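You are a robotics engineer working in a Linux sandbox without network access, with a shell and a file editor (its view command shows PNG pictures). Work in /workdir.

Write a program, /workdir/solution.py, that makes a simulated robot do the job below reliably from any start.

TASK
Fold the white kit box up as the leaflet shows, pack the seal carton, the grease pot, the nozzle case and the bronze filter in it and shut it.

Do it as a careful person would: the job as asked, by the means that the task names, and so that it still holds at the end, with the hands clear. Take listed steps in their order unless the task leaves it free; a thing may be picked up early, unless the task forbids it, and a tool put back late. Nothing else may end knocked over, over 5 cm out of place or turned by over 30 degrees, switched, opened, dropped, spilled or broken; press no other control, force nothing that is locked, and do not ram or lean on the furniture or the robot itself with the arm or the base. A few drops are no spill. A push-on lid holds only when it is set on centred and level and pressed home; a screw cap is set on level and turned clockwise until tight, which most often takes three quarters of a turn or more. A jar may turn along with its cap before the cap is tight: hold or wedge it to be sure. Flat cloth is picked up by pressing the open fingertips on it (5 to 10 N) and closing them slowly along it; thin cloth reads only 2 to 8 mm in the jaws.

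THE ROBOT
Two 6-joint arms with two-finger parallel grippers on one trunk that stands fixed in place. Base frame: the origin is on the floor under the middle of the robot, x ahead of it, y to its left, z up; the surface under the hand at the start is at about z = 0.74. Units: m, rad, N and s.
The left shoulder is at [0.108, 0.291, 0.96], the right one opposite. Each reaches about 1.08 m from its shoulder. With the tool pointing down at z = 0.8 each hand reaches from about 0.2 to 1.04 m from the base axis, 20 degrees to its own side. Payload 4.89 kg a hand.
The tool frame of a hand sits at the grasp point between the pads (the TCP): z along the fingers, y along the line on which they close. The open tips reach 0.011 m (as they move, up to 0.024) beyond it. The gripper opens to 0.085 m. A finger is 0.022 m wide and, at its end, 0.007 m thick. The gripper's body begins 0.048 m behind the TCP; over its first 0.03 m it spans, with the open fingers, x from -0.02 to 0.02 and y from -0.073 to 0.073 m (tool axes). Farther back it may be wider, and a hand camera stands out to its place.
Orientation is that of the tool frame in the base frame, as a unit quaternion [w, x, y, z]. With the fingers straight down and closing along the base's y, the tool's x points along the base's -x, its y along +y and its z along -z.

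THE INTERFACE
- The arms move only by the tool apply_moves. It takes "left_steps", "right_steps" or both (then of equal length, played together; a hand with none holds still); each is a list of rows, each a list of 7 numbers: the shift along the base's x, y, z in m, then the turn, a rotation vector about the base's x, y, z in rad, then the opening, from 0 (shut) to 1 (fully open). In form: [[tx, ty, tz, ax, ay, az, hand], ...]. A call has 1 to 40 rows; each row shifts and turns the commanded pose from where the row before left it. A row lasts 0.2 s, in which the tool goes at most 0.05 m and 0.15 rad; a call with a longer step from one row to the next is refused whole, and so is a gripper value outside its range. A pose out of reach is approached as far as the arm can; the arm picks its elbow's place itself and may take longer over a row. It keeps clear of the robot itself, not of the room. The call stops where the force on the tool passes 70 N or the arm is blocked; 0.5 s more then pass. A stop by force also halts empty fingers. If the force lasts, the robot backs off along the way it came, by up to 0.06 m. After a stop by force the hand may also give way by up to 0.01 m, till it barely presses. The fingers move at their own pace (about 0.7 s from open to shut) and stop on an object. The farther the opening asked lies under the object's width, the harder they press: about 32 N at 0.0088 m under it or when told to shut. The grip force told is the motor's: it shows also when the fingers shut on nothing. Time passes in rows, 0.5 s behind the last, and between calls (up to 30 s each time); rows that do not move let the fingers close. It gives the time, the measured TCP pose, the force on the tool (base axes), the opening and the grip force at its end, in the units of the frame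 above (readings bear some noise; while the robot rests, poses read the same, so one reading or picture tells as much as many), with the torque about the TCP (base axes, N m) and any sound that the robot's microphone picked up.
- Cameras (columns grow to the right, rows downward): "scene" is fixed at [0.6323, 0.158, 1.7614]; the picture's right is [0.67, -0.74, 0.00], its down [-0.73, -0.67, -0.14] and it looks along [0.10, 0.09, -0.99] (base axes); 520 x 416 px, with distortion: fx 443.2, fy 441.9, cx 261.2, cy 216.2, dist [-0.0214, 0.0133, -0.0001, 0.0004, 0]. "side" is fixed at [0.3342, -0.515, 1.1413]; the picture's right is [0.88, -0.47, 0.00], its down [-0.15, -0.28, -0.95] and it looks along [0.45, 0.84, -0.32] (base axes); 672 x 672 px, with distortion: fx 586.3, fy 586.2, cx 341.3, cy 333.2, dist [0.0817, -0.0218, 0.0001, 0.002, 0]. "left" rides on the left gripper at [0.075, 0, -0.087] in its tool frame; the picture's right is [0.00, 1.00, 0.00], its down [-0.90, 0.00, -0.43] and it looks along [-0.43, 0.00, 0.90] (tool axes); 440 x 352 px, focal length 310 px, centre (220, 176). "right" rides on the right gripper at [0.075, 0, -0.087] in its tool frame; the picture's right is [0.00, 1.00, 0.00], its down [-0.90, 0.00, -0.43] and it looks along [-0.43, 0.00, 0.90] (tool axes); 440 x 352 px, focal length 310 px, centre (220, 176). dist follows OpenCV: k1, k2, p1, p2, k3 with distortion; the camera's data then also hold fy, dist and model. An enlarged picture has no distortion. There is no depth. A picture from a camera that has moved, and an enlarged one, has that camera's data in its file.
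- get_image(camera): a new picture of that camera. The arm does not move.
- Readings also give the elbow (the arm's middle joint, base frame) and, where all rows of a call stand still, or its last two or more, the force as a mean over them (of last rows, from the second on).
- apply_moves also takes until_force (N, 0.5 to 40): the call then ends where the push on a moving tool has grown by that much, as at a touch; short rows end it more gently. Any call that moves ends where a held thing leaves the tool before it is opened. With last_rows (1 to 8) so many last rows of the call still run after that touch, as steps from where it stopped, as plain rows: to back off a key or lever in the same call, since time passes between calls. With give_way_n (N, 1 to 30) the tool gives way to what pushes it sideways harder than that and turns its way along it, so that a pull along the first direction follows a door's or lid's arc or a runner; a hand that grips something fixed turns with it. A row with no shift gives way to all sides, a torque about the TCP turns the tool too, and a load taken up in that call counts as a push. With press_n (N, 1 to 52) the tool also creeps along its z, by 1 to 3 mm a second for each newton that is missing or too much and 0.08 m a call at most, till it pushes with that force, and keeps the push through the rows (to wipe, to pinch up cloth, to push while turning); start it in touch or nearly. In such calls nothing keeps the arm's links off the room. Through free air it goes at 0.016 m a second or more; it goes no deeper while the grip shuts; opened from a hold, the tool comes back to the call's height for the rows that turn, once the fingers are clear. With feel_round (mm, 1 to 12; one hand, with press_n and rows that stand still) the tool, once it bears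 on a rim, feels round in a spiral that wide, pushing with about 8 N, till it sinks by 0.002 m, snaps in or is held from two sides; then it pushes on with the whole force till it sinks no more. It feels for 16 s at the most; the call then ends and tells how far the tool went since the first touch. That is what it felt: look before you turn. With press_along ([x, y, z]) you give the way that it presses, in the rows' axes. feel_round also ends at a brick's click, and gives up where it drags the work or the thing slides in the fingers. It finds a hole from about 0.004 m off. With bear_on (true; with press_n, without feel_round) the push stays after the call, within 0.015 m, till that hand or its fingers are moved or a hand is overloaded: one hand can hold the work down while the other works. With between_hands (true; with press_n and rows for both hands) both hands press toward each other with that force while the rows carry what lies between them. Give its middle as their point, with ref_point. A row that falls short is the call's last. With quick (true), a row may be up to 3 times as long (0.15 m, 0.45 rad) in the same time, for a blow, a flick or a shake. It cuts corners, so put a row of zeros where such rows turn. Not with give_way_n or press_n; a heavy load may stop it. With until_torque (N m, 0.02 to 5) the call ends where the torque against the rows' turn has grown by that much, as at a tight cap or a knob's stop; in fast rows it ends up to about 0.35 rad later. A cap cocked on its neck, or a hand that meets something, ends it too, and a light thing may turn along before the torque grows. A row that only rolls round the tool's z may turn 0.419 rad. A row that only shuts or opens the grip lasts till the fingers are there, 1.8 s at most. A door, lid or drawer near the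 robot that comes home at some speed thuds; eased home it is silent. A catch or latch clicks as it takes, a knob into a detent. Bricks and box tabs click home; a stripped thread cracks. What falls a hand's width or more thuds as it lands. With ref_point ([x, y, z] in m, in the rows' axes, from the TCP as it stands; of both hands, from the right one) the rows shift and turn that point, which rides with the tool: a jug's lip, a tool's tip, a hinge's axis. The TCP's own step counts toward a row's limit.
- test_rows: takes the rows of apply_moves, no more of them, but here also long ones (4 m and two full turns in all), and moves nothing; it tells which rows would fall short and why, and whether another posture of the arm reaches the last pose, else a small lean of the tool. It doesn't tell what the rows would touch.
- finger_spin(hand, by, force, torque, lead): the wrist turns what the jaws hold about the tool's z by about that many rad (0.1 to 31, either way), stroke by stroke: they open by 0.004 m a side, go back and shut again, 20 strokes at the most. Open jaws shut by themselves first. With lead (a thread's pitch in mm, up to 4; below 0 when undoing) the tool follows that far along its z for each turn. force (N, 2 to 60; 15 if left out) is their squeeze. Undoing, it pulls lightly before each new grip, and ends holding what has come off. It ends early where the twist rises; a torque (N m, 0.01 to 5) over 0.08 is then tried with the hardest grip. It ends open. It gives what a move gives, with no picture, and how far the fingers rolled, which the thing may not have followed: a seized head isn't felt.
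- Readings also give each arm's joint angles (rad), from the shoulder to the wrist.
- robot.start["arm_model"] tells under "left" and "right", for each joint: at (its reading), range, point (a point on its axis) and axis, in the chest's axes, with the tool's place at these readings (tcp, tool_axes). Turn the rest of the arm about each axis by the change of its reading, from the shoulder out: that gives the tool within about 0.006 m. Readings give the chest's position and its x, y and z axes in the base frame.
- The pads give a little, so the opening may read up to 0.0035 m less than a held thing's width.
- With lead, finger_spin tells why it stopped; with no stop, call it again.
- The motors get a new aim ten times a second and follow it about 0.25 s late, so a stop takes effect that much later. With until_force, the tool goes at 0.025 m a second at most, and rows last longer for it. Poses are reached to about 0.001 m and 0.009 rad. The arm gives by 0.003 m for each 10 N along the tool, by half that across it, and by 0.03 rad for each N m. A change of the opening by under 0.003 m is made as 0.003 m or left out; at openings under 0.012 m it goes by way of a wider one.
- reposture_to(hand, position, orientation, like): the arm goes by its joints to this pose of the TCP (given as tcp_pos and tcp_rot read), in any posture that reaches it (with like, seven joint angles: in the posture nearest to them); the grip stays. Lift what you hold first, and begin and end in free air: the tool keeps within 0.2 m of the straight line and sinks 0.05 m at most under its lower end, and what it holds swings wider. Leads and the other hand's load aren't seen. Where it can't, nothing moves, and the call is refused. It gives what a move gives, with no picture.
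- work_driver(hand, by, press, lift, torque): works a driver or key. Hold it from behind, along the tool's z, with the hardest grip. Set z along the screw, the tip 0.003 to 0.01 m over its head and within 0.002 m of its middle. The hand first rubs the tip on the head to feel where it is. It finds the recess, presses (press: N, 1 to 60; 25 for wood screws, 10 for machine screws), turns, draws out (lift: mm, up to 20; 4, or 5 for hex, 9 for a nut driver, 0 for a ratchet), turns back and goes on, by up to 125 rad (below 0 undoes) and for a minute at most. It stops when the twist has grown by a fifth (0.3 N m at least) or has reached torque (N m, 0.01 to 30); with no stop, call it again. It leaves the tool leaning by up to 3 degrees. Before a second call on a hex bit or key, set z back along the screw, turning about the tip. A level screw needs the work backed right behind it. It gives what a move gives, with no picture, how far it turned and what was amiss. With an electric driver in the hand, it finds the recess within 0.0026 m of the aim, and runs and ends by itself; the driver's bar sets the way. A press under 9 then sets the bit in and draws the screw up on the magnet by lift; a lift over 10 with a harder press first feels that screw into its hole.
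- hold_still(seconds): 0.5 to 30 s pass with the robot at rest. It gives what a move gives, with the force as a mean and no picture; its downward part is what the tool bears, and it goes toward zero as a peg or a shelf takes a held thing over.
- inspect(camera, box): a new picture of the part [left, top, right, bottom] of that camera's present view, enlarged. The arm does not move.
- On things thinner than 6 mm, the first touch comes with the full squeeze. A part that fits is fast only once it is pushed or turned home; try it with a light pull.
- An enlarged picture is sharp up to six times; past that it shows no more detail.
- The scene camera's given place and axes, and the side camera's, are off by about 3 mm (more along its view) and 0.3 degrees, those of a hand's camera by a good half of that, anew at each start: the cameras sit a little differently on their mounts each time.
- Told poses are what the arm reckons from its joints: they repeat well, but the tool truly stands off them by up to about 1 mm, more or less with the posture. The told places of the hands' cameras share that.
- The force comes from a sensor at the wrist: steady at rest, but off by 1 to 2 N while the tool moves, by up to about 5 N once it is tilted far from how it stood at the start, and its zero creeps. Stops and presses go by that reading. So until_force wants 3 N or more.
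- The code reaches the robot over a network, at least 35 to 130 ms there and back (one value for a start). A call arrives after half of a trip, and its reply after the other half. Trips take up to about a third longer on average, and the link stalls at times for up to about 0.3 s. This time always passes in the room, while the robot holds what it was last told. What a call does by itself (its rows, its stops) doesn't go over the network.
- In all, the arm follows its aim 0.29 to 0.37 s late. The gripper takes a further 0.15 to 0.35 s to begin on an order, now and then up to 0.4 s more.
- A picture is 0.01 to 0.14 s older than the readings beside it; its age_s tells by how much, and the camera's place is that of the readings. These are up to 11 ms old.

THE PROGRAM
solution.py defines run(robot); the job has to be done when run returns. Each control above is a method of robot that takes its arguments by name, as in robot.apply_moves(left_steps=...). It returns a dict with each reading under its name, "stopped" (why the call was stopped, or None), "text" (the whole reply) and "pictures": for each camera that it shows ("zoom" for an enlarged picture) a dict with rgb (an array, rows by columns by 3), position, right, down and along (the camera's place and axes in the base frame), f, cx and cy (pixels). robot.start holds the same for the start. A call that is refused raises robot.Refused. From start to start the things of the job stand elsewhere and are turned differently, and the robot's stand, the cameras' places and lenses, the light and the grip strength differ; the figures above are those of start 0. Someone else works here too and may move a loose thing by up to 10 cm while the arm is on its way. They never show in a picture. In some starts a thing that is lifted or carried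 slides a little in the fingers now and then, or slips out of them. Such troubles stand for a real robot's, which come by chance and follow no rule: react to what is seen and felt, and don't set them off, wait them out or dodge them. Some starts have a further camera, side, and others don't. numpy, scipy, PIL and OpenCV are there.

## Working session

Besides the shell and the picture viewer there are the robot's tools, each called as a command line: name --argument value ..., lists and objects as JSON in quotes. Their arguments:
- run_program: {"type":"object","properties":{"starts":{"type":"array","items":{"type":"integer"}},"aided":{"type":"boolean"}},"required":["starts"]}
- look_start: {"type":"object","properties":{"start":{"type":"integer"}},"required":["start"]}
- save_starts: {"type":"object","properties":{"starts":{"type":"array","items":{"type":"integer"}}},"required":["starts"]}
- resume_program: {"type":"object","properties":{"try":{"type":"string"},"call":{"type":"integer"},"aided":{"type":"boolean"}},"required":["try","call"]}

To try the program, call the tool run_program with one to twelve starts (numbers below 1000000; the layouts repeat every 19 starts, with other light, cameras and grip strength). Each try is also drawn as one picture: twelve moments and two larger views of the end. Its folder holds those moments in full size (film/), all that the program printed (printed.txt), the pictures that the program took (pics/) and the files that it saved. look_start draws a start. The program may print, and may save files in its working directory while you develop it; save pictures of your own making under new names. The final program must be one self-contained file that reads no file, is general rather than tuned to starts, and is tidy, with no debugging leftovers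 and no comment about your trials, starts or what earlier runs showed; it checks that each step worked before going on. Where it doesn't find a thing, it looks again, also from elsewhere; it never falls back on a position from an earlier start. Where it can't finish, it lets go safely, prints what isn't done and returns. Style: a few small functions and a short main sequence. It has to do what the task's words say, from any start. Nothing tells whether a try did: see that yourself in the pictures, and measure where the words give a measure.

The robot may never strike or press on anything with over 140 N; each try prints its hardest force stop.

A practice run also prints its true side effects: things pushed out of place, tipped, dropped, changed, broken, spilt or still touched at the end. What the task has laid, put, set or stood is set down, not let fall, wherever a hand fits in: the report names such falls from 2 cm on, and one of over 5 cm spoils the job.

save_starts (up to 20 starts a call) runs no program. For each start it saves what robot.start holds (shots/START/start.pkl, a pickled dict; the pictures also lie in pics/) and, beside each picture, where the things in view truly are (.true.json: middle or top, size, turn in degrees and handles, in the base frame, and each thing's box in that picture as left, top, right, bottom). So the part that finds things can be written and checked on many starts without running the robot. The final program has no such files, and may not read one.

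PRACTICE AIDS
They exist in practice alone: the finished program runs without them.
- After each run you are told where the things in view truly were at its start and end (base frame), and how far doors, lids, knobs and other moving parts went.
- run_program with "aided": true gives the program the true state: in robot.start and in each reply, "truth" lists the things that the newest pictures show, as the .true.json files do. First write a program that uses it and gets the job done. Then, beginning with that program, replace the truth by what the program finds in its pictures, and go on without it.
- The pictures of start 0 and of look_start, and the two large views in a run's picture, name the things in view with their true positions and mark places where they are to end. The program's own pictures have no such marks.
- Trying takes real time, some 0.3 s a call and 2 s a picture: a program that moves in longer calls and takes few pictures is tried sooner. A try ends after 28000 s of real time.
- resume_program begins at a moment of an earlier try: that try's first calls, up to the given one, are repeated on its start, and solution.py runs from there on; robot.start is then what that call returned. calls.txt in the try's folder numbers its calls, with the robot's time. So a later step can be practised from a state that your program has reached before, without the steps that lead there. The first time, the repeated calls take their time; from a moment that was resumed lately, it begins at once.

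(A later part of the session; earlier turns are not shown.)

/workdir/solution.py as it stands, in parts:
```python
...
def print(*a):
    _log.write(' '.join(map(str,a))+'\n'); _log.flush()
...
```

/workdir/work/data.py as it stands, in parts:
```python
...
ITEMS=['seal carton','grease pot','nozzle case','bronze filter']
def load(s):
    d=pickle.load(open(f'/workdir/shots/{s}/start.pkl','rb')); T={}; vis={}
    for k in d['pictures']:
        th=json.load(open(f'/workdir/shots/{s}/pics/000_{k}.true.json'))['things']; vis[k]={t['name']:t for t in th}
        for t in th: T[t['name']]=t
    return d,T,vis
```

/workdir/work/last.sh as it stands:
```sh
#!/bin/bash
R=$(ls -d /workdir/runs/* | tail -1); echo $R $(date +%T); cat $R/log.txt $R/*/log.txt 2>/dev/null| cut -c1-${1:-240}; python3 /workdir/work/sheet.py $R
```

```bash
cd /workdir; cat work/fw.py; echo ------; cat work/e1.py; echo -----; cat work/e2.py; echo ----; cat work/l.sh; cat work/data.py
```

```text
def fI(d,x,z,lean=0,o=0,y=-10,t=6.5):
    """point t mm outside the +X finger's pad face, at its tip"""
    R=d.ori(-90,lean,180); sg=np.sign(d.B.inv().apply(R.apply([0,1,0]))[0])
    return d.at(x,y,z,R,o,0,sg*(t+o*42.5))
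def fO(d,x,z,o,y=-10,lean=0):
    R=d.ori(-90,lean,180); sg=np.sign(d.B.inv().apply(R.apply([0,1,0]))[0])
    return d.at(x,y,z,R,o,0,-sg*(o*42.5))
def flatten(d,f,secs,force=22,r=25):
    f.rep([(46,30)]); f.face('side'); f.rep([(46,30),(46,10)],0.04)
    f.rep([(22,11)]+[f.pol(a,r) for a in (60,75,90,105,120,135,150,165)],tag='over')
    d.go(**{f.h:[d.shift(f.h,0,0,0)]*int(secs*5)},press_n=force,tag='press')
    f.rep([f.pol(a,r) for a in (150,130,110,90,70)]+[(25,30),(25,60)],tag='rest'); d.sync(f.h)
def wing(d,sg,secs=8):
    h,k=('left','right') if sg>0 else ('right','left')
    d.go(**{h:d.tip(180,sg*150,110,d.ori(180),0),k:d.tip(180,-sg*45,110,d.ori(-sg*90,17),.5)},quiet=True)
    hold(d,k,180,-sg*45,-sg*90,lean=17,o=.5)
    f=Flap(d,h,(180,sg*82),sg*90,35.8); f.peel(18,to=52)
    flatten(d,f,secs)
    up(d,k); d.sync(k); d.snap('side',(170,0,20),.14); d.frame()
def tuck(d,secs=15):
    d.go(left=d.tip(290,0,110,d.ori(90),0),right=d.tip(185,-10,110,d.ori(-135,30),0),tag='pre')
    hold(d,'right',185,-10,-135,lean=30,o=0); d.log('held')
    f=Flap(d,'left',(241,0),0,36,cam=90); f.peel(18,to=52)
    flatten(d,f,secs)
    up(d,'right'); d.sync('right'); d.snap('side',(170,0,20),.14); d.frame()
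def lidpt(bw,lid,r):
    a,b=np.radians([bw,bw+lid]); return np.array([69+44*np.cos(a)+r*np.cos(b)+1.5*np.sin(b),1.5+44*np.sin(a)+r*np.sin(b)-1.5*np.cos(b)])
def lidpush(d,bw,lid,r=106,y=5):
    x,z=lidpt(bw,lid,r); o=bw+lid
    k=np.interp(o,[130,140],[1,0]); return d.tip(x+6.5+6.5*k,y,z-6.4*k,d.ori(90),0)
def tuck2(d,to=105):
    d.go(left=d.tip(290,0,110,d.ori(90),0),right=d.tip(185,-10,110,d.ori(-135,30),0),quiet=True)
    hold(d,'right',185,-10,-135,lean=30,o=0); d.log('held')
    f=Flap(d,'left',(241,0),0,36,cam=90); f.peel(18,to=52)
    f.rep([(46,30),(46,10)],0.04)
    f.rep([(22,11)]+[f.pol(a,25) for a in (60,75,90,105,120)],tag='over')
    f.rep([f.pol(a,25) for a in (100,80,60)]+[(35,30),(35,60)],tag='rest')
    up(d,'right'); d.sync('right'); d.sync('left'); d.snap('side',(170,0,20),.14); d.frame()
def pinch(d,secs=5):
    def G(bw,o,g,back=0):
        a,b=np.radians([bw,o]); s,t=37,14; R=d.B*rv([0,-1,0],o-30)*rv([1,0,0],4)*DOWN
        p,R,g=d.tip(69+44*np.cos(a)+s*np.cos(b)-t*np.sin(b),80.5,1.5+44*np.sin(a)+s*np.sin(b)+t*np.cos(b),R,g/85)
        return p-R.apply([0,0,back*MM]),R,g
    d.go(left=G(0,0,30,80),right=d.tip(12,-15,110,d.ori(-135,25),0),tag='pre')
    hold(d,'right',12,-15,-135,lean=25,o=0); d.log('held')
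    d.go(left=[G(0,0,30)],tag='down'); d.go(left=[G(0,0,0)],tag='shut')
    for b in (30,60,88):
        d.go(left=[G(c,c*.82,0) for c in (b-20,b-10,b)],step=.008,turn=.08,tag='lift %d'%b)
    d.snap('side',(100,0,40),0.16)
    wait(d,secs)
    d.go(left=[G(b,75,0) for b in (75,60,50)],step=.008,turn=.08,tag='back')
    d.go(left=[G(50,75,30)]*4+[G(50,75,30,60)],tag='let go')
    d.snap('side',(100,0,40),0.16)
    up(d,'right',100); up(d,'left',190); d.sync('right'); d.log('end')
def SB(d,x,z,lean,g=75):
    R=d.ori(90,lean,0); sg=np.sign(d.B.inv().apply(R.apply([0,1,0]))[0]); return d.at(x,0,z,R,g/85,0,sg*g/2)
def RC(d,x,z,lean=30): return d.at(x,0,z,d.ori(180,lean),0,-11)
def LC(d,x,z,lean=0): return d.at(x,0,z,d.ori(180,-lean),0,11)
def HP(d,e,deep=0,r=5,xh=69):
    a=np.radians(e); return d.tip(xh-r*np.cos(a)+1.5*np.sin(a),0,45.5+r*np.sin(a)+1.5*np.cos(a)-deep,d.ori(180,-e),0)
def lower(d):
    d.go(right=[RC(d,-65,100),RC(d,-64,56)],left=[d.tip(150,40,220,d.ori(180),0),LC(d,240,200)],tag='pre')
    d.go(right=d.shift('right',0,0,-20),until_force=4,step=0.005,tag='touch')
    d.go(right=d.shift('right',0,0,-9),left=LC(d,235,90),tag='behind')
    for a in ((200,100),(160,122),(130,135),(100,143),(70,145),(35,135),(15,105,5),(25,75,12),(42,60,20)):
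        d.go(left=LC(d,*a),right=d.shift('right',0,0,0),step=.015,tag=str(a))
        if a[0] in (130,15): d.snap('side',(30,0,60),0.16)
    d.go(left=HP(d,22,0,xh=71),step=.005,tag='hinge')
    d.go(left=HP(d,22,10,xh=70),step=.005,tag='press')
    d.snap('side',(30,0,60),0.14)
    d.go(right=[d.shift('right',0,0,12)],step=.004,tag='ease')
    d.go(right=[RC(d,-100,60),RC(d,-100,100),RC(d,-76,100)],tag='up')
def shut(d):
    for a in ((-64,83),(-56,77),(-48,74)):
        d.go(right=RC(d,*a),step=.005,tag=str(a))
    d.snap('side',(0,0,60),0.12)
    for a,e in (((-47,68),19),((-48,62),16),((-50,56),13)):
        d.go(right=RC(d,*a),left=HP(d,e,10,xh=70),step=.005,tag=str(a))
    d.snap('side',(0,0,60),0.12)
    d.go(left=HP(d,9,12,xh=70),step=.005,tag='deeper')
    d.go(right=[RC(d,-80,62),RC(d,-100,120)],step=.02,tag='away')
    d.snap('side',(0,0,60),0.12)
    d.go(left=HP(d,3,12,xh=70),step=.005,tag='deeper')
    R=d.ori(180,30)
    d.go(right=[d.tip(-35,0,100,R,0),d.tip(-35,0,80,R,0)],tag='over')
    d.go(right=d.tip(-35,0,44,R,0),step=.005,until_force=12,tag='home')
    d.snap('side',(0,0,60),0.12)
    d.go(left=[d.shift('left',0,0,14),d.shift('left',30,0,100)],step=.01,tag='off')
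    d.go(right=[d.shift('right',0,0,12),d.shift('right',0,0,100)],step=.01,tag='off')
    d.snap('side',(0,0,60),0.12)
    wait(d,20)
------
def main(robot):
    d=Dev(robot)
    park(d,'grease pot','left',0.46,0.56)
    side(d,-1); up(d,'right',65)
    ear(d,-1,-1); ear(d,-1,1); upright(d,-1); d.snap('side',(0,-40,20),0.14)
    up(d,'right'); up(d,'left'); d.sync('left'); d.frame()
    side(d,1); up(d,'left',65)
    ear(d,1,-1); ear(d,1,1); upright(d,1)
    up(d,'right'); up(d,'left'); d.sync('right'); d.frame()
    d.go(left=d.tip(22,60,130,d.ori(45,30),0),right=d.tip(-175,0,130,d.ori(-90),0),tag='pre')
    hold(d,'left',22,5,45,lean=30,o=0); d.log('held')
    f=Flap(d,'right',(-69,0),180,92,cam=-90)
    d.go(right=[f.P(100,60),f.P(100,-3)],quiet=True)
    f.F0=d.B.inv().apply(d.r['right_ft_force'])
    z0=-3; r=f.L-4
    for i in range(4):
        f.rep([(r,z0)],0.003,'bite')
        F=f.st()[2]
        if F>13-1.5: break
        r-=min(4,(13-F)/2.2)
    L=f.st()[0]; b=L-r
    A=np.radians([8,16,24,32,40,50,60,70]); l=L-np.minimum(2.5,.07*np.degrees(A))
    f.rep(list(zip(l*np.cos(A)-b,z0+l*np.sin(A))),0.004,'arc')
    f.rep([(50,76),(75,60),(105,60)],tag='rest')
    d.go(right=[fI(d,-165,28,t=13)],quiet=True)
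    d.go(right=[fI(d,-69-90*np.cos(a),90*np.sin(a)-21,t=13) for a in np.radians([37,50,65,80])],step=.012,tag='80')
    d.snap('side',(-40,0,30),0.12)
-----
def main(robot):
    d=Dev(robot); d.snap('side',(100,0,30),0.16); d.frame(); d.cmd['right'][2]=0; d.cmd['left'][2]=0
    d.O=d.W(-1,-1,0); d.cmd['left']=list(HP(d,22,10,xh=70))
    shut(d)
----
#!/bin/bash
cd /workdir; sed -i -E 's/ stops so far: [0-9]+(, the hardest at [0-9]+ N)?//' $(ls -d runs/* | tail -1)/log.txt; work/last.sh 400 | sed -E "s/ (${1:-RFE|LFE|LS|RS|FW|WT|IW})=[0-9]+//g; s/right lid wing/RW/; s/left lid wing/LW/; s/lid flap/TK/" | cut -c1-220; tail -1 $(ls -d runs/* | tail -1)/calls.txt
import pickle, json, numpy as np, cv2
ITEMS=['seal carton','grease pot','nozzle case','bronze filter']
def load(s):
    d=pickle.load(open(f'/workdir/shots/{s}/start.pkl','rb')); T={}; vis={}
    for k in d['pictures']:
        th=json.load(open(f'/workdir/shots/{s}/pics/000_{k}.true.json'))['things']; vis[k]={t['name']:t for t in th}
        for t in th: T[t['name']]=t
    return d,T,vis
```

```bash
cd /workdir; tail -40 runs/033*/solution.py 2>/dev/null | cut -c1-220; echo; echo ------; tail -25 runs/036*/solution.py | cut -c1-220; ls runs | tail -3; python3 -c "
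import json
t=json.load(open('shots/0/pics/000_scene.true.json'))
print(t.keys())
for x in t['things'][:30]: print(x)
" | cut -c1-260
```

```text
    f=Flap(d,h,(0,sg*86.5),sg*90,43.8); f.peel(18,to=52)
    f.rep([(52,34)]); f.face('side'); f.rep([(54,34),(54,12)],0.04)
    f.rep([(28,14)]+[f.pol(a,33) for a in (60,75,90,105,120,135,145,158)],tag='over')
    wait(d,secs); 
    f.rep([f.pol(a,33) for a in (140,120,100,80,60)]+[(30,30)],tag='rest')
def ear(d,sg,e,to=151,z=11):
    h='left' if sg>0 else 'right'; R=d.ori(sg*90); r=38
    def P(a,b,z=z): return d.tip(e*(66+a),sg*(86.5-b),z,R,0)
    arc=lambda A:[P(r*np.cos(a),r*np.sin(a),z+np.interp(a,[0,1.2,1.8,2.4],[0,3,3,1])) for a in np.radians(A)]
    d.go(**{h:[P(28,-48,65),P(28,-48)]},quiet=True)
    d.go(**{h:arc([-30,-10,10,30,50,70,90,110,125,to,to])},step=0.015,tag='ear')
    d.go(**{h:arc([120,95,70,40])+[P(32,26,65)]},step=0.03,tag='rest')
def upright(d,sg):
    h='left' if sg>0 else 'right'; R=d.ori(sg*90)
    d.go(**{h:[d.tip(0,sg*118,65,R,0),d.tip(0,sg*118,25,R,0)]},quiet=True)
    d.go(**{h:[d.tip(0,sg*96.5,25,R,0)]*2},step=.008,tag='push')
    d.go(**{h:[d.tip(0,sg*118,25,R,0),d.tip(0,sg*118,65,R,0)]},tag='upright')
def park(d,name,h,x,y):
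    d.snap('scene',(0,100,0),0.4)
    t=d.T[name]; R=rv([0,0,1],(t['yaw']+90)%180-90 if t['size'][0]!=t['size'][1] else 0)*DOWN
    d.go(**{h:(np.array([*t['centre'][:2],0.90]),R,1)},quiet=True)
    d.r=d.robot.get_image(camera=h); d.note(d.r); c=d.T[name]['centre']
    d.go(**{h:[(np.array([*c[:2],0.85]),R,.8),(np.array([*c[:2],0.766]),R,.8),(np.array([*c[:2],0.766]),R,0.1)]},quiet=True)
    d.go(**{h:[(np.array([*c[:2],0.85]),R,.1),(np.array([x,y,0.85]),R,.1),(np.array([x,y,0.767]),R,.1),(np.array([x,y,0.767]),R,.1),(np.array([x,y,0.767]),R,.8),(np.array([x,y,0.88]),R,.8)]},quiet=True)
def fI(d,x,z,lean=0,o=0,y=-10,t=6.5):
    """point t mm outside the +X finger's pad face, at its tip"""
    R=d.ori(-90,lean,180); sg=np.sign(d.B.inv().apply(R.apply([0,1,0]))[0])
    return d.at(x,y,z,R,o,0,sg*(t+o*42.5))
def fO(d,x,z,o,y=-10,lean=0):
    R=d.ori(-90,lean,180); sg=np.sign(d.B.inv().apply(R.apply([0,1,0]))[0])
    return d.at(x,y,z,R,o,0,-sg*(o*42.5))
def main(robot):
    d=Dev(robot); d.snap('side',(-40,0,30),0.12)
    d.O=np.array([0.511,0.198,0.74]); d.B=rv([0,0,1],0.7)
    for x,z,ln in ((-35,26,10),(-37,20,5),(-40,16,0),(-43,15,0),(-46,15,0),(-48,15,0),(-50,15,0),(-52,15,0),(-54,15,0),(-56,15,0),(-58,15,0)):
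        d.go(right=fI(d,x,z,ln,t=0),step=.008,tag='roll')
        if np.linalg.norm(d.r['right_ft_force'])>30: break
    d.snap('side',(-40,0,30),0.12)
    d.go(right=[fI(d,x,z,0,t=0) for x,z in ((-40,15),(-35,20))],step=.01,tag='rest')
    d.snap('side',(-40,0,30),0.12)

------
    t=d.T[name]; R=rv([0,0,1],(t['yaw']+90)%180-90 if t['size'][0]!=t['size'][1] else 0)*DOWN
    d.go(**{h:(np.array([*t['centre'][:2],0.90]),R,1)},quiet=True)
    d.r=d.robot.get_image(camera=h); d.note(d.r); c=d.T[name]['centre']
    d.go(**{h:[(np.array([*c[:2],0.85]),R,.8),(np.array([*c[:2],0.766]),R,.8),(np.array([*c[:2],0.766]),R,0.1)]},quiet=True)
    d.go(**{h:[(np.array([*c[:2],0.85]),R,.1),(np.array([x,y,0.85]),R,.1),(np.array([x,y,0.767]),R,.1),(np.array([x,y,0.767]),R,.1),(np.array([x,y,0.767]),R,.8),(np.array([x,y,0.88]),R,.8)]},quiet=True)
def fI(d,x,z,lean=0,o=0,y=-10,t=6.5):
    """point t mm outside the +X finger's pad face, at its tip"""
    R=d.ori(-90,lean,180); sg=np.sign(d.B.inv().apply(R.apply([0,1,0]))[0])
    return d.at(x,y,z,R,o,0,sg*(t+o*42.5))
def fO(d,x,z,o,y=-10,lean=0):
    R=d.ori(-90,lean,180); sg=np.sign(d.B.inv().apply(R.apply([0,1,0]))[0])
    return d.at(x,y,z,R,o,0,-sg*(o*42.5))
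def main(robot):
    d=Dev(robot); d.snap('side',(-40,0,30),0.12); d.frame(); d.cmd['right'][2]=0; d.cmd['left'][2]=0
    d.go(right=d.shift('right',0,0,-4),tag='lower')
    for g in (12,16,22,35):
        d.go(right=[d.shift('right',0,0,0,g/85)]*4,tag='open %.0f'%g)
    robot.get_image(camera='left'); d.frame()
    up(d,'right',70)
    d.go(right=[fI(d,-62,60,0,t=0,y=0)]*4,tag='above')
    for z in (48,46,44,42,40,38,36,34):
        d.go(right=fI(d,-62,z,0,t=0,y=0),tag='press')
        if d.r['right_ft_force'][2]>30: break
    up(d,'right',70)
    d.snap('side',(-40,0,30),0.12);  robot.get_image(camera='left')
048_start6
049_start6
050_start6
dict_keys(['time_s', 'things'])
{'name': 'white kit box', 'centre': [0.767, 0.197, 0.741], 'size': [0.173, 0.138, 0.003], 'yaw': -105.0, 'tilt': 0, 'foot_top_z': [0.74, 0.743], 'box': [242, 176, 334, 271]}
{'name': 'seal carton', 'centre': [0.62, 0.364, 0.749], 'size': [0.056, 0.04, 0.018], 'yaw': 58.0, 'tilt': 0, 'foot_top_z': [0.74, 0.758], 'box': [179, 207, 203, 236]}
{'name': 'white kit box inside', 'top': [0.769, 0.197, 0.743], 'size': [0.146, 0.101], 'yaw': -105.0}
{'name': 'grease pot', 'centre': [0.652, 0.436, 0.75], 'size': [0.038, 0.038, 0.02], 'yaw': 3.0, 'tilt': 0, 'foot_top_z': [0.74, 0.76], 'box': [168, 181, 187, 199]}
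{'name': 'nozzle case', 'centre': [0.678, 0.017, 0.749], 'size': [0.062, 0.026, 0.018], 'yaw': -26.0, 'tilt': 0, 'foot_top_z': [0.74, 0.758], 'box': [307, 295, 337, 316]}
{'name': 'bronze filter', 'centre': [0.843, 0.004, 0.751], 'size': [0.029, 0.029, 0.022], 'yaw': 7.0, 'tilt': 0, 'foot_top_z': [0.74, 0.762], 'box': [367, 248, 382, 262]}
{'name': 'blue flush bottle', 'centre': [0.603, -0.074, 0.782], 'size': [0.027, 0.027, 0.084], 'yaw': 22.0, 'tilt': 0, 'foot_top_z': [0.74, 0.824], 'box': [324, 352, 340, 370]}
{'name': 'green primer bottle', 'centre': [0.603, -0.132, 0.777], 'size': [0.026, 0.026, 0.074], 'yaw': 22.0, 'tilt': 0, 'foot_top_z': [0.74, 0.814], 'box': [344, 371, 361, 388]}
{'name': 'yellow oil bottle', 'centre': [0.603, -0.19, 0.779], 'size': [0.026, 0.026, 0.078], 'yaw': 22.0, 'tilt': 0, 'foot_top_z': [0.74, 0.818], 'box': [364, 389, 382, 407]}
{'name': 'purple threadlocker bottle', 'centre': [0.603, -0.248, 0.775], 'size': [0.024, 0.024, 0.07], 'yaw': 22.0, 'tilt': 0, 'foot_top_z': [0.74, 0.81], 'box': [385, 408, 402, 426]}
{'name': 'white kit box left front ear', 'centre': [0.706, 0.326, 0.741], 'handles': [[0.684, 0.323, 0.741]], 'moves': 'turns', 'axis': [0.26, 0.96, 0.0], 'pivot': [0.732, 0.32, 0.741], 'now': -0.0, 'shut_open': [90.0, 0.0], 'box': [216, 193, 243, 218]}
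{'name': 'white kit box right front ear', 'centre': [0.649, 0.118, 0.741], 'handles': [[0.63, 0.127, 0.741]], 'moves': 'turns', 'axis': [0.26, 0.96, 0.0], 'pivot': [0.675, 0.11, 0.741], 'now': -0.0, 'shut_open': [90.0, 0.0], 'box': [265, 272, 294, 295]}
{'name': 'red sealant bottle', 'centre': [0.603, -0.306, 0.775], 'size': [0.023, 0.023, 0.07], 'yaw': 22.0, 'tilt': 0, 'foot_top_z': [0.74, 0.81], 'box': [405, 426, 419, 434]}
{'name': 'black caddy', 'centre': [0.785, -0.19, 0.753], 'size': [0.262, 0.206, 0.026], 'yaw': 0.0, 'tilt': 0, 'foot_top_z': [0.74, 0.766], 'box': [350, 259, 498, 413]}
{'name': 'white kit box inner wall', 'centre': [0.632, 0.234, 0.741], 'handles': [[0.619, 0.238, 0.741]], 'moves': 'turns', 'axis': [0.26, 0.96, 0.0], 'pivot': [0.652, 0.229, 0.741], 'now': 0.0, 'shut_open': [90.0, 0.0], 'box': [211, 220, 264, 290]}
{'name': 'white kit box right side', 'centre': [0.739, 0.093, 0.741], 'moves': 'turns', 'axis': [-0.96, 0.26, 0.0], 'pivot': [0.744, 0.114, 0.741], 'now': 0.0, 'shut_open': [90.0, 0.0], 'box': [284, 239, 343, 286]}
```

View /workdir/start0/pics/000_scene.png

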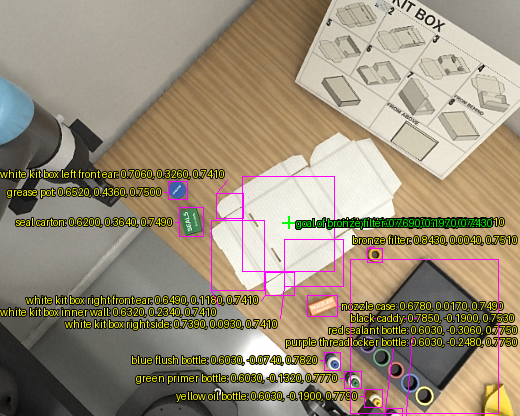

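```bash
cd /workdir/work; cat > items_m.py <<'E'
from data import *
rows=[]
for n in ITEMS:
    row=[]
    for s in range(19):
        d,T,vis=load(s); im=d['pictures']['scene']['rgb']
        if n not in vis['scene']: row.append(np.zeros((80,80,3),np.uint8)); print('missing',s,n); continue
        b=vis['scene'][n]['box']; cx,cy=(b[0]+b[2])//2,(b[1]+b[3])//2
        p=cv2.copyMakeBorder(im,30,30,30,30,cv2.BORDER_CONSTANT)[cy+10:cy+50,cx+10:cx+50]
        row.append(cv2.resize(p,(80,80),interpolation=cv2.INTER_CUBIC))
    rows.append(np.hstack(row))
cv2.imwrite('a.png',np.vstack(rows)[...,::-1])
E
python3 items_m.py; cat top.py rect.py | head -60
```

```text
import sys; sys.path.insert(0,'work')
from rect import *
ims=[]
for n in map(int,sys.argv[1:]):
    c=load(f'shots/{n}/pics/000_scene.png'); res=0.002
    Y,X=np.meshgrid(np.arange(0.9,-0.5,-res),np.arange(1.35,0.25,-res))
    q=proj(c,np.dstack([X,Y,X*0+0.74])).astype(np.float32)
    im=cv2.remap(c['bgr'],q[...,0]-.5,q[...,1]-.5,cv2.INTER_CUBIC)
    for y in np.arange(-0.4,0.9,0.1):
        u=int(round((0.9-y)/res)); cv2.line(im,(u,0),(u,10),(0,0,255)); cv2.putText(im,'%.1f'%y,(u-10,22),0,0.35,(0,0,255))
    for x in np.arange(0.3,1.35,0.1):
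        v=int(round((1.35-x)/res)); cv2.line(im,(0,v),(10,v),(0,0,255)); cv2.putText(im,'%.1f'%x,(12,v+4),0,0.35,(0,0,255))
    cv2.putText(im,str(n),(60,60),0,1,(0,255,255),2)
    ims.append(im)
while len(ims)%2: ims.append(ims[0]*0)
cv2.imwrite('work/a.png',np.vstack([np.hstack(ims[i:i+2]) for i in range(0,len(ims),2)]))
import cv2,json,numpy as np,glob
def load(p):
    c=json.load(open(p[:-4]+'.json')); c['bgr']=cv2.imread(p); return c
def proj(c,P):
    d=np.asarray(P,float)-np.array(c['position'])
    x=d@np.array(c['right']);y=d@np.array(c['down']);z=d@np.array(c['along'])
    x=x/z;y=y/z
    if 'dist' in c:
        k1,k2,p1,p2,k3=c['dist'];r2=x*x+y*y;k=1+k1*r2+k2*r2*r2+k3*r2**3
        x,y=x*k+2*p1*x*y+p2*(r2+2*x*x),y*k+p1*(r2+2*y*y)+2*p2*x*y
    return np.stack([c['f']*x+c['cx'],c.get('fy',c['f'])*y+c['cy']],-1)
if __name__=='__main__':
    yaw=np.radians(-105+90); O=np.array([0.767,0.197])
    u=np.array([np.cos(yaw),np.sin(yaw)]);v=np.array([-u[1],u[0]])
    res=0.00025
    U,V=np.meshgrid(np.arange(-0.19,0.30,res),np.arange(0.15,-0.15,-res))
    P=np.dstack([O[0]+U*u[0]+V*v[0],O[1]+U*u[1]+V*v[1],U*0+0.743])
    acc=np.zeros(U.shape+(3,));W=np.zeros(U.shape)
    for i in range(1,8):
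        c=load(f'runs/003_start0/pics/{i:03d}_zoom.png'); q=proj(c,P).astype(np.float32)
        h,w=c['bgr'].shape[:2]
        im=cv2.remap(c['bgr'],q[...,0]-.5,q[...,1]-.5,cv2.INTER_CUBIC)
        wt=np.clip(np.minimum(np.minimum(q[...,0],w-q[...,0]),np.minimum(q[...,1],h-q[...,1]))-2,0,None)
        acc+=im*wt[...,None];W+=wt
    im=(acc/np.maximum(W,1e-6)[...,None]).astype(np.uint8)
    cv2.imwrite('work/blank_raw.png',im)
    for x in np.arange(-0.18,0.3,0.02):
        X=int(round((x+0.19)/res)); cv2.line(im,(X,0),(X,15),(0,0,255),1); cv2.putText(im,'%d'%round(x*1000),(X-15,30),0,0.5,(0,0,255))
    for y in np.arange(-0.14,0.15,0.02):
        Y=int(round((0.15-y)/res)); cv2.line(im,(0,Y),(15,Y),(0,0,255),1); cv2.putText(im,'%d'%round(y*1000),(17,Y+5),0,0.5,(0,0,255))
    cv2.imwrite('work/a.png',im)
```

View /workdir/work/a.png

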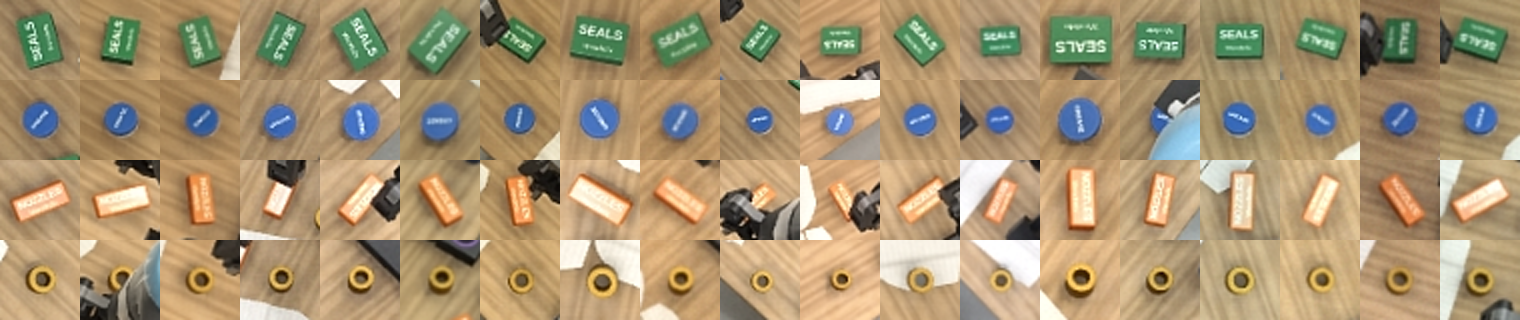

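```bash
cd /workdir; ls runs | tr '\n' ' '; echo; ls runs/050_start6 runs/030*; grep -il "left the tool\|leaves the tool\|slip" runs/*/*.txt | head -20; head -20 runs/030*/calls.txt
```

```text
002_start0 003_start0 004_start0 005_start0 006_start0 007_start0 008_start0 009_start0 010_start0 011_start6 012_start6 013_start6 014_start6 015_start6 016_start6 017_start6 018_start6 019_start6 020_start6 021_start6 022_start6 023_start6 024_start6 025_start6 026_start6 027_start6 028_start6 029_start6 030_start6 031_start6 032_start6 033_start6 034_start6 035_start6 036_start6 037_start6 038_start6 039_start6 040_start6 041_start6 042_start6 043_start6 044_start6 045_start6 046_start6 047_start6 048_start6 049_start6 050_start6 
runs/030_start6:
calls.txt
film
film.png
log.txt
pics
printed.txt
solution.py

runs/050_start6:
calls.txt
film
film.png
log.txt
pics
printed.txt
solution.py
runs/012_start6/printed.txt
1 0.1 s inspect
2 1.6 s apply_moves
3 1.7 s get_image
4 5.3 s apply_moves
5 8.6 s apply_moves
6 11.7 s apply_moves
7 13.3 s apply_moves
8 14.6 s apply_moves
9 16.3 s apply_moves
10 17.9 s apply_moves
11 19.1 s apply_moves
12 20.5 s apply_moves
13 21.6 s apply_moves
14 22.6 s apply_moves
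15 25.9 s apply_moves
16 27.4 s apply_moves
17 30.8 s apply_moves
18 33.9 s apply_moves
19 44.5 s hold_still
20 47.6 s apply_moves
```

```bash
cd /workdir; python3 work/top.py 0 13 7 3
```

```text
(no output)
```

View /workdir/work/a.png

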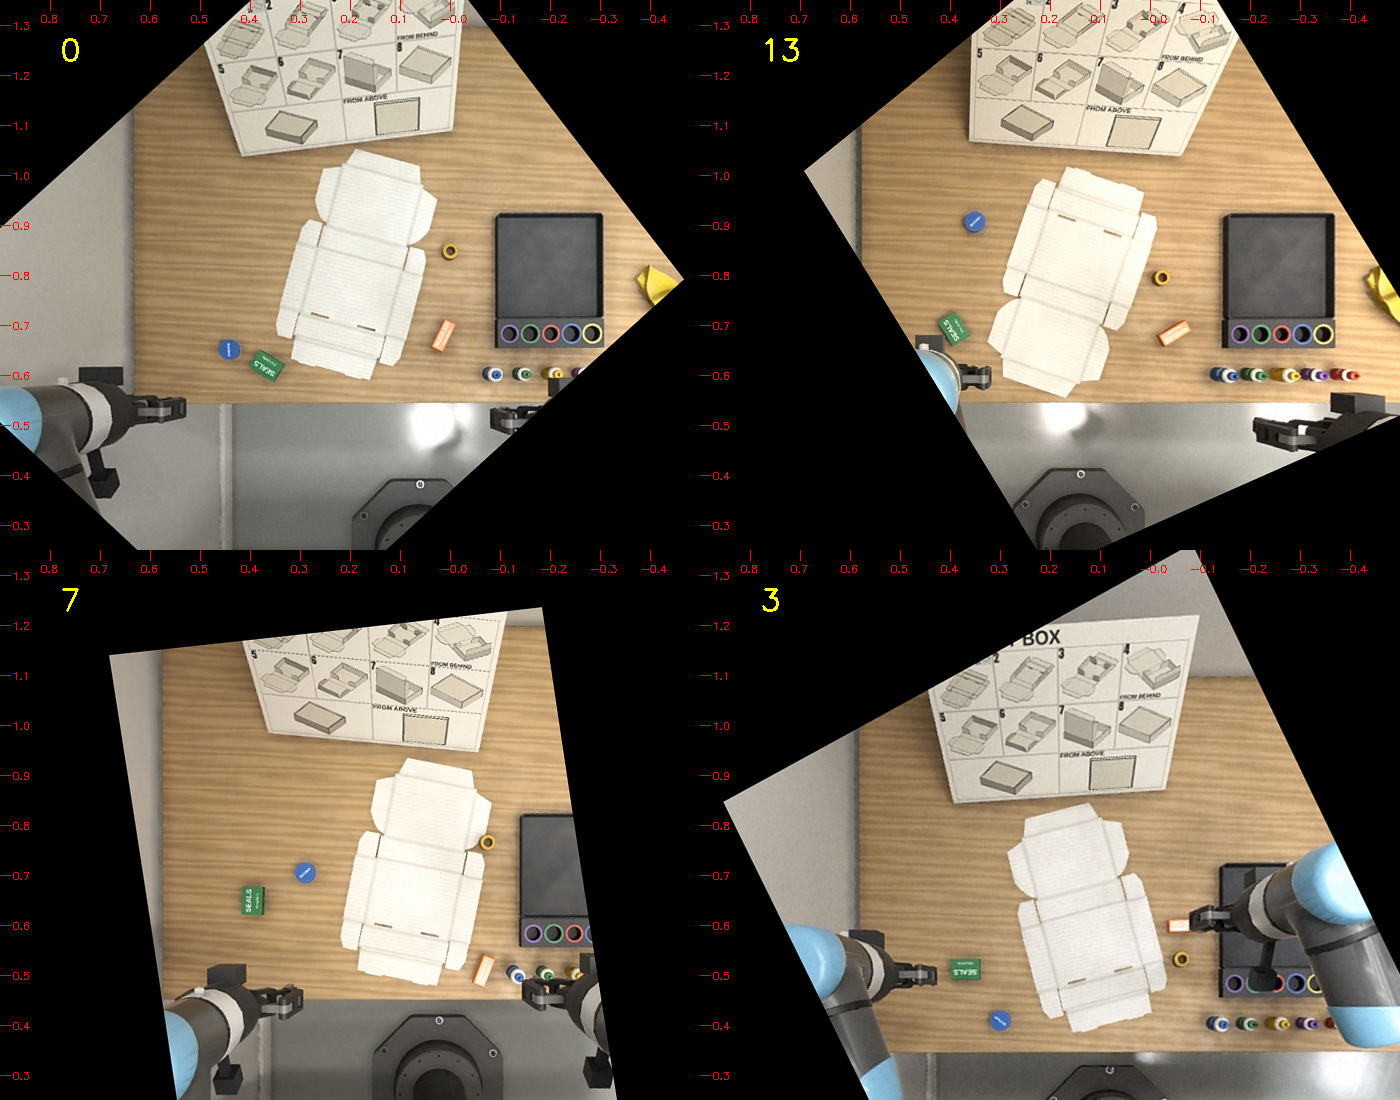

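```bash
cd /workdir; for r in 011 012 013 014 015; do echo "== $r"; head -c 900 runs/${r}_start6/printed.txt | cut -c1-260; grep -m3 -n "STOP" runs/${r}_start6/log.txt 2>/dev/null | cut -c1-260; done; grep -l "STOP.*\(left the\|held\|lost\)" runs/*/log.txt runs/*/printed.txt
```

```text
== 011
== 012
Traceback (most recent call last):
  File "solution.py", line 135, in run
    f.peel()
    ~~~~~~^^
  File "solution.py", line 128, in peel
    assert s.st()[2]>2.5,'slipped'
           ^^^^^^^^^^^^^
AssertionError: slipped
== 013
== 014
== 015
```

```bash
cd /workdir; grep -n "grease\|pot" runs/01[1-9]_start6/solution.py | grep park | head; for r in 016 017 018 019 020 021 022; do echo "== $r $(sed -n 1,8p runs/${r}_start6/calls.txt | tr '\n' ';')"; done; grep -h "STOP" runs/*/log.txt | sed 's/.*STOP://' | cut -c1-90 | sort | uniq -c | sort -rn | head
```

```text
== 016 1 3.2 s apply_moves;2 4.7 s apply_moves;3 6.0 s apply_moves;4 8.4 s apply_moves;5 10.0 s apply_moves;6 11.4 s apply_moves;7 12.9 s apply_moves;8 14.1 s apply_moves;
== 017 1 3.2 s apply_moves;2 4.7 s apply_moves;3 6.0 s apply_moves;4 8.4 s apply_moves;5 10.0 s apply_moves;6 11.4 s apply_moves;7 12.9 s apply_moves;8 14.1 s apply_moves;
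== 018 1 3.2 s apply_moves;2 4.7 s apply_moves;3 6.0 s apply_moves;4 8.4 s apply_moves;5 10.0 s apply_moves;6 11.4 s apply_moves;7 12.9 s apply_moves;8 14.1 s apply_moves;
== 019 1 3.2 s apply_moves;2 4.7 s apply_moves;3 6.0 s apply_moves;4 8.4 s apply_moves;5 10.0 s apply_moves;6 11.4 s apply_moves;7 12.9 s apply_moves;8 14.1 s apply_moves;
== 020 1 3.2 s apply_moves;2 4.7 s apply_moves;3 6.0 s apply_moves;4 8.4 s apply_moves;5 10.0 s apply_moves;6 11.4 s apply_moves;7 12.9 s apply_moves;8 14.1 s apply_moves;
== 021 1 3.2 s apply_moves;2 4.7 s apply_moves;3 6.0 s apply_moves;4 8.4 s apply_moves;5 10.0 s apply_moves;6 11.4 s apply_moves;7 12.9 s apply_moves;8 14.1 s apply_moves;
== 022 1 3.2 s apply_moves;2 4.7 s apply_moves;3 6.0 s apply_moves;4 8.4 s apply_moves;5 10.0 s apply_moves;6 11.4 s apply_moves;7 12.9 s apply_moves;8 14.1 s apply_moves;
     16 row 7 (left hand): the force on the tool passed its limit a
      3 row 6 (left hand): the force on the tool passed its limit a
      3 row 4 (right hand): the force on the tool changed by as muc
      2 row 4 (left hand): the force on the tool changed by as much
      1 row 5 (left hand): the force on the tool passed its limit a
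      1 row 4 (left hand): the arm was blocked (forearm on somethin the left forearm leant on some
      1 row 3 (right hand): the force on the tool changed by as muc
      1 row 2 (left hand): the force on the tool passed its limit a
      1 row 12 (left hand): the force on the tool passed its limit  left hand out of reach, approa
      1 row 12 (left hand): the force on the tool changed by as muc
```

```bash
cd /workdir/work; python3 - <<'E'
from data import *
np.set_printoptions(precision=3,suppress=True,linewidth=200)
d,T,vis=load(7)
for h in ('left','right'):
    m=d['arm_model'][h]
    js=m['joints'] if isinstance(m,dict) and 'joints' in m else m
    print(h, {k:v for k,v in m.items() if k!='joints'} if isinstance(m,dict) else '')
    for j in js: print('  ',j)
for s in range(19):
    d,T,vis=load(s)
    print(s,np.array(d['left_tcp_pos']),np.array(d['right_tcp_pos']),[ (n[:4],np.round(T[n]['centre'][:2],2).tolist(),round(float(np.hypot(T[n]['centre'][0]-.06,T[n]['centre'][1]-.42)),2)) for n in ITEMS[2:]], list(d['pictures']))
ims=[]
for s in (7,13):
    d,T,vis=load(s)
    for k in ('side','left'):
        if k in d['pictures']: im=d['pictures'][k]['rgb']; ims.append(cv2.resize(im,(int(im.shape[1]*400/im.shape[0]),400)))
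cv2.imwrite('a.png',np.hstack(ims)[...,::-1])
E
```

```text
left {'at': [-0.00227, -0.03334, 0.0, 1.84289, 1.81026, 1.57132, -0.00279], 'range': [[-2.96706, 2.96706], [-1.65806, 1.95477], [0.0, 0.0], [0.03491, 2.86234], [-1.15192, 4.76475], [-2.96706, 2.96706], [-3.05433, 3.05433]], 'point': [[0.06, 0.42, 0.0], [0.0603, 0.282, 0.0], [0.0603, 0.282, 0.0], [0.0458, 0.413, 0.4248], [0.4267, 0.4138, 0.332], [0.427, 0.2868, 0.332], [0.5271, 0.2871, 0.2321]], 'axis': [[0.0, 0.0, -1.0], [-0.0023, 1.0, 0.0], [0.0, 0.0, 0.0], [-0.0023, 1.0, 0.0], [0.0023, -1.0, 0.0], [1.0, 0.0023, 0.0007], [-0.0007, -0.0004, 1.0]], 'slides': [False, False, False, False, False, False, False], 'tcp': [0.5272, 0.2872, 0.0901], 'tool_axes': [[-1.0, 0.0005, -0.0007], [0.0005, 1.0, 0.0004], [0.0007, 0.0004, -1.0]]}
   at
   range
   point
   axis
   slides
   tcp
   tool_axes
right {'at': [0.28327, 0.1323, 0.0, 1.61949, 1.75318, 1.57045, 0.28292], 'range': [[-2.96706, 2.96706], [-1.65806, 1.95477], [0.0, 0.0], [0.03491, 2.86234], [-1.15192, 4.76475], [-2.96706, 2.96706], [-3.05433, 3.05433]], 'point': [[0.06, -0.42, 0.0], [0.0214, -0.2875, 0.0], [0.0214, -0.2875, 0.0], [0.1119, -0.3976, 0.4213], [0.4821, -0.2899, 0.3507], [0.4466, -0.1679, 0.3507], [0.5428, -0.1399, 0.2509]], 'axis': [[0.0, 0.0, 1.0], [-0.2794, 0.9602, 0.0], [0.0, 0.0, 0.0], [-0.2794, 0.9602, 0.0], [0.2794, -0.9602, 0.0], [-0.9602, -0.2794, -0.0015], [0.0013, 0.0008, -1.0]], 'slides': [False, False, False, False, False, False, False], 'tcp': [0.543, -0.1398, 0.1088], 'tool_axes': [[-1.0, -0.0003, -0.0013], [-0.0003, 1.0, 0.0008], [0.0013, 0.0008, -1.0]]}
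   at
   range
   point
   axis
   slides
   tcp
   tool_axes
0 [0.571 0.467 1.068] [ 0.556 -0.065  1.071] [('nozz', [0.68, 0.02], 0.74), ('bron', [0.84, 0.0], 0.89)] ['scene', 'right', 'left', 'side']
1 [0.665 0.395 1.055] [ 0.557 -0.059  0.997] [('nozz', [0.57, -0.04], 0.69), ('bron', [0.68, -0.05], 0.78)] ['scene', 'right', 'left', 'side']
2 [0.589 0.46  0.982] [ 0.56  -0.014  1.074] [('nozz', [0.76, -0.03], 0.83), ('bron', [0.6, -0.0], 0.69)] ['scene', 'right', 'left', 'side']
3 [0.483 0.43  1.019] [ 0.557 -0.062  1.024] [('nozz', [0.6, -0.06], 0.72), ('bron', [0.53, -0.06], 0.67)] ['scene', 'right', 'left', 'side']
4 [0.45  0.334 1.018] [ 0.559 -0.029  0.99 ] [('nozz', [0.6, -0.02], 0.69), ('bron', [0.71, -0.1], 0.84)] ['scene', 'right', 'left', 'side']
5 [0.439 0.467 1.038] [ 0.601 -0.053  1.021] [('nozz', [0.5, 0.0], 0.61), ('bron', [0.57, -0.04], 0.69)] ['scene', 'right', 'left', 'side']
6 [0.476 0.379 1.033] [ 0.56  -0.035  1.034] [('nozz', [0.62, 0.02], 0.68), ('bron', [0.46, 0.0], 0.58)] ['scene', 'right', 'left', 'side']
7 [0.527 0.287 1.05 ] [ 0.543 -0.14   1.069] [('nozz', [0.51, -0.06], 0.66), ('bron', [0.76, -0.07], 0.86)] ['scene', 'right', 'left', 'side']
8 [0.532 0.377 0.994] [ 0.593 -0.088  0.979] [('nozz', [0.58, -0.06], 0.71), ('bron', [0.76, -0.07], 0.86)] ['scene', 'right', 'left', 'side']
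9 [0.572 0.426 1.015] [ 0.559 -0.037  1.059] [('nozz', [0.69, -0.02], 0.77), ('bron', [0.48, 0.0], 0.59)] ['scene', 'right', 'left', 'side']
10 [0.455 0.46  1.005] [0.56  0.021 1.044] [('nozz', [0.68, 0.02], 0.74), ('bron', [0.47, 0.02], 0.58)] ['scene', 'right', 'left', 'side']
11 [0.448 0.337 1.052] [ 0.604 -0.115  1.042] [('nozz', [0.59, -0.08], 0.73), ('bron', [0.72, -0.05], 0.81)] ['scene', 'right', 'left', 'side']
12 [0.503 0.406 1.028] [ 0.648 -0.042  0.971] [('nozz', [0.62, -0.03], 0.72), ('bron', [0.44, 0.05], 0.53)] ['scene', 'right', 'left', 'side']
13 [0.622 0.405 1.032] [ 0.556 -0.067  1.073] [('nozz', [0.68, -0.04], 0.77), ('bron', [0.79, -0.01], 0.85)] ['scene', 'right', 'left', 'side']
14 [0.522 0.354 1.075] [ 0.642 -0.08   0.995] [('nozz', [0.54, 0.0], 0.64), ('bron', [0.6, -0.07], 0.73)] ['scene', 'right', 'left', 'side']
15 [0.563 0.333 0.986] [ 0.552 -0.099  1.069] [('nozz', [0.71, -0.03], 0.79), ('bron', [0.82, -0.01], 0.88)] ['scene', 'right', 'left', 'side']
16 [0.552 0.382 1.065] [ 0.557 -0.066  1.052] [('nozz', [0.74, -0.04], 0.82), ('bron', [0.87, -0.07], 0.95)] ['scene', 'right', 'left', 'side']
17 [0.594 0.373 1.044] [ 0.54  -0.148  1.071] [('nozz', [0.64, -0.08], 0.77), ('bron', [0.52, -0.04], 0.65)] ['scene', 'right', 'left', 'side']
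18 [0.661 0.425 1.011] [ 0.558 -0.055  1.061] [('nozz', [0.57, -0.01], 0.67), ('bron', [0.7, -0.01], 0.77)] ['scene', 'right', 'left', 'side']
```

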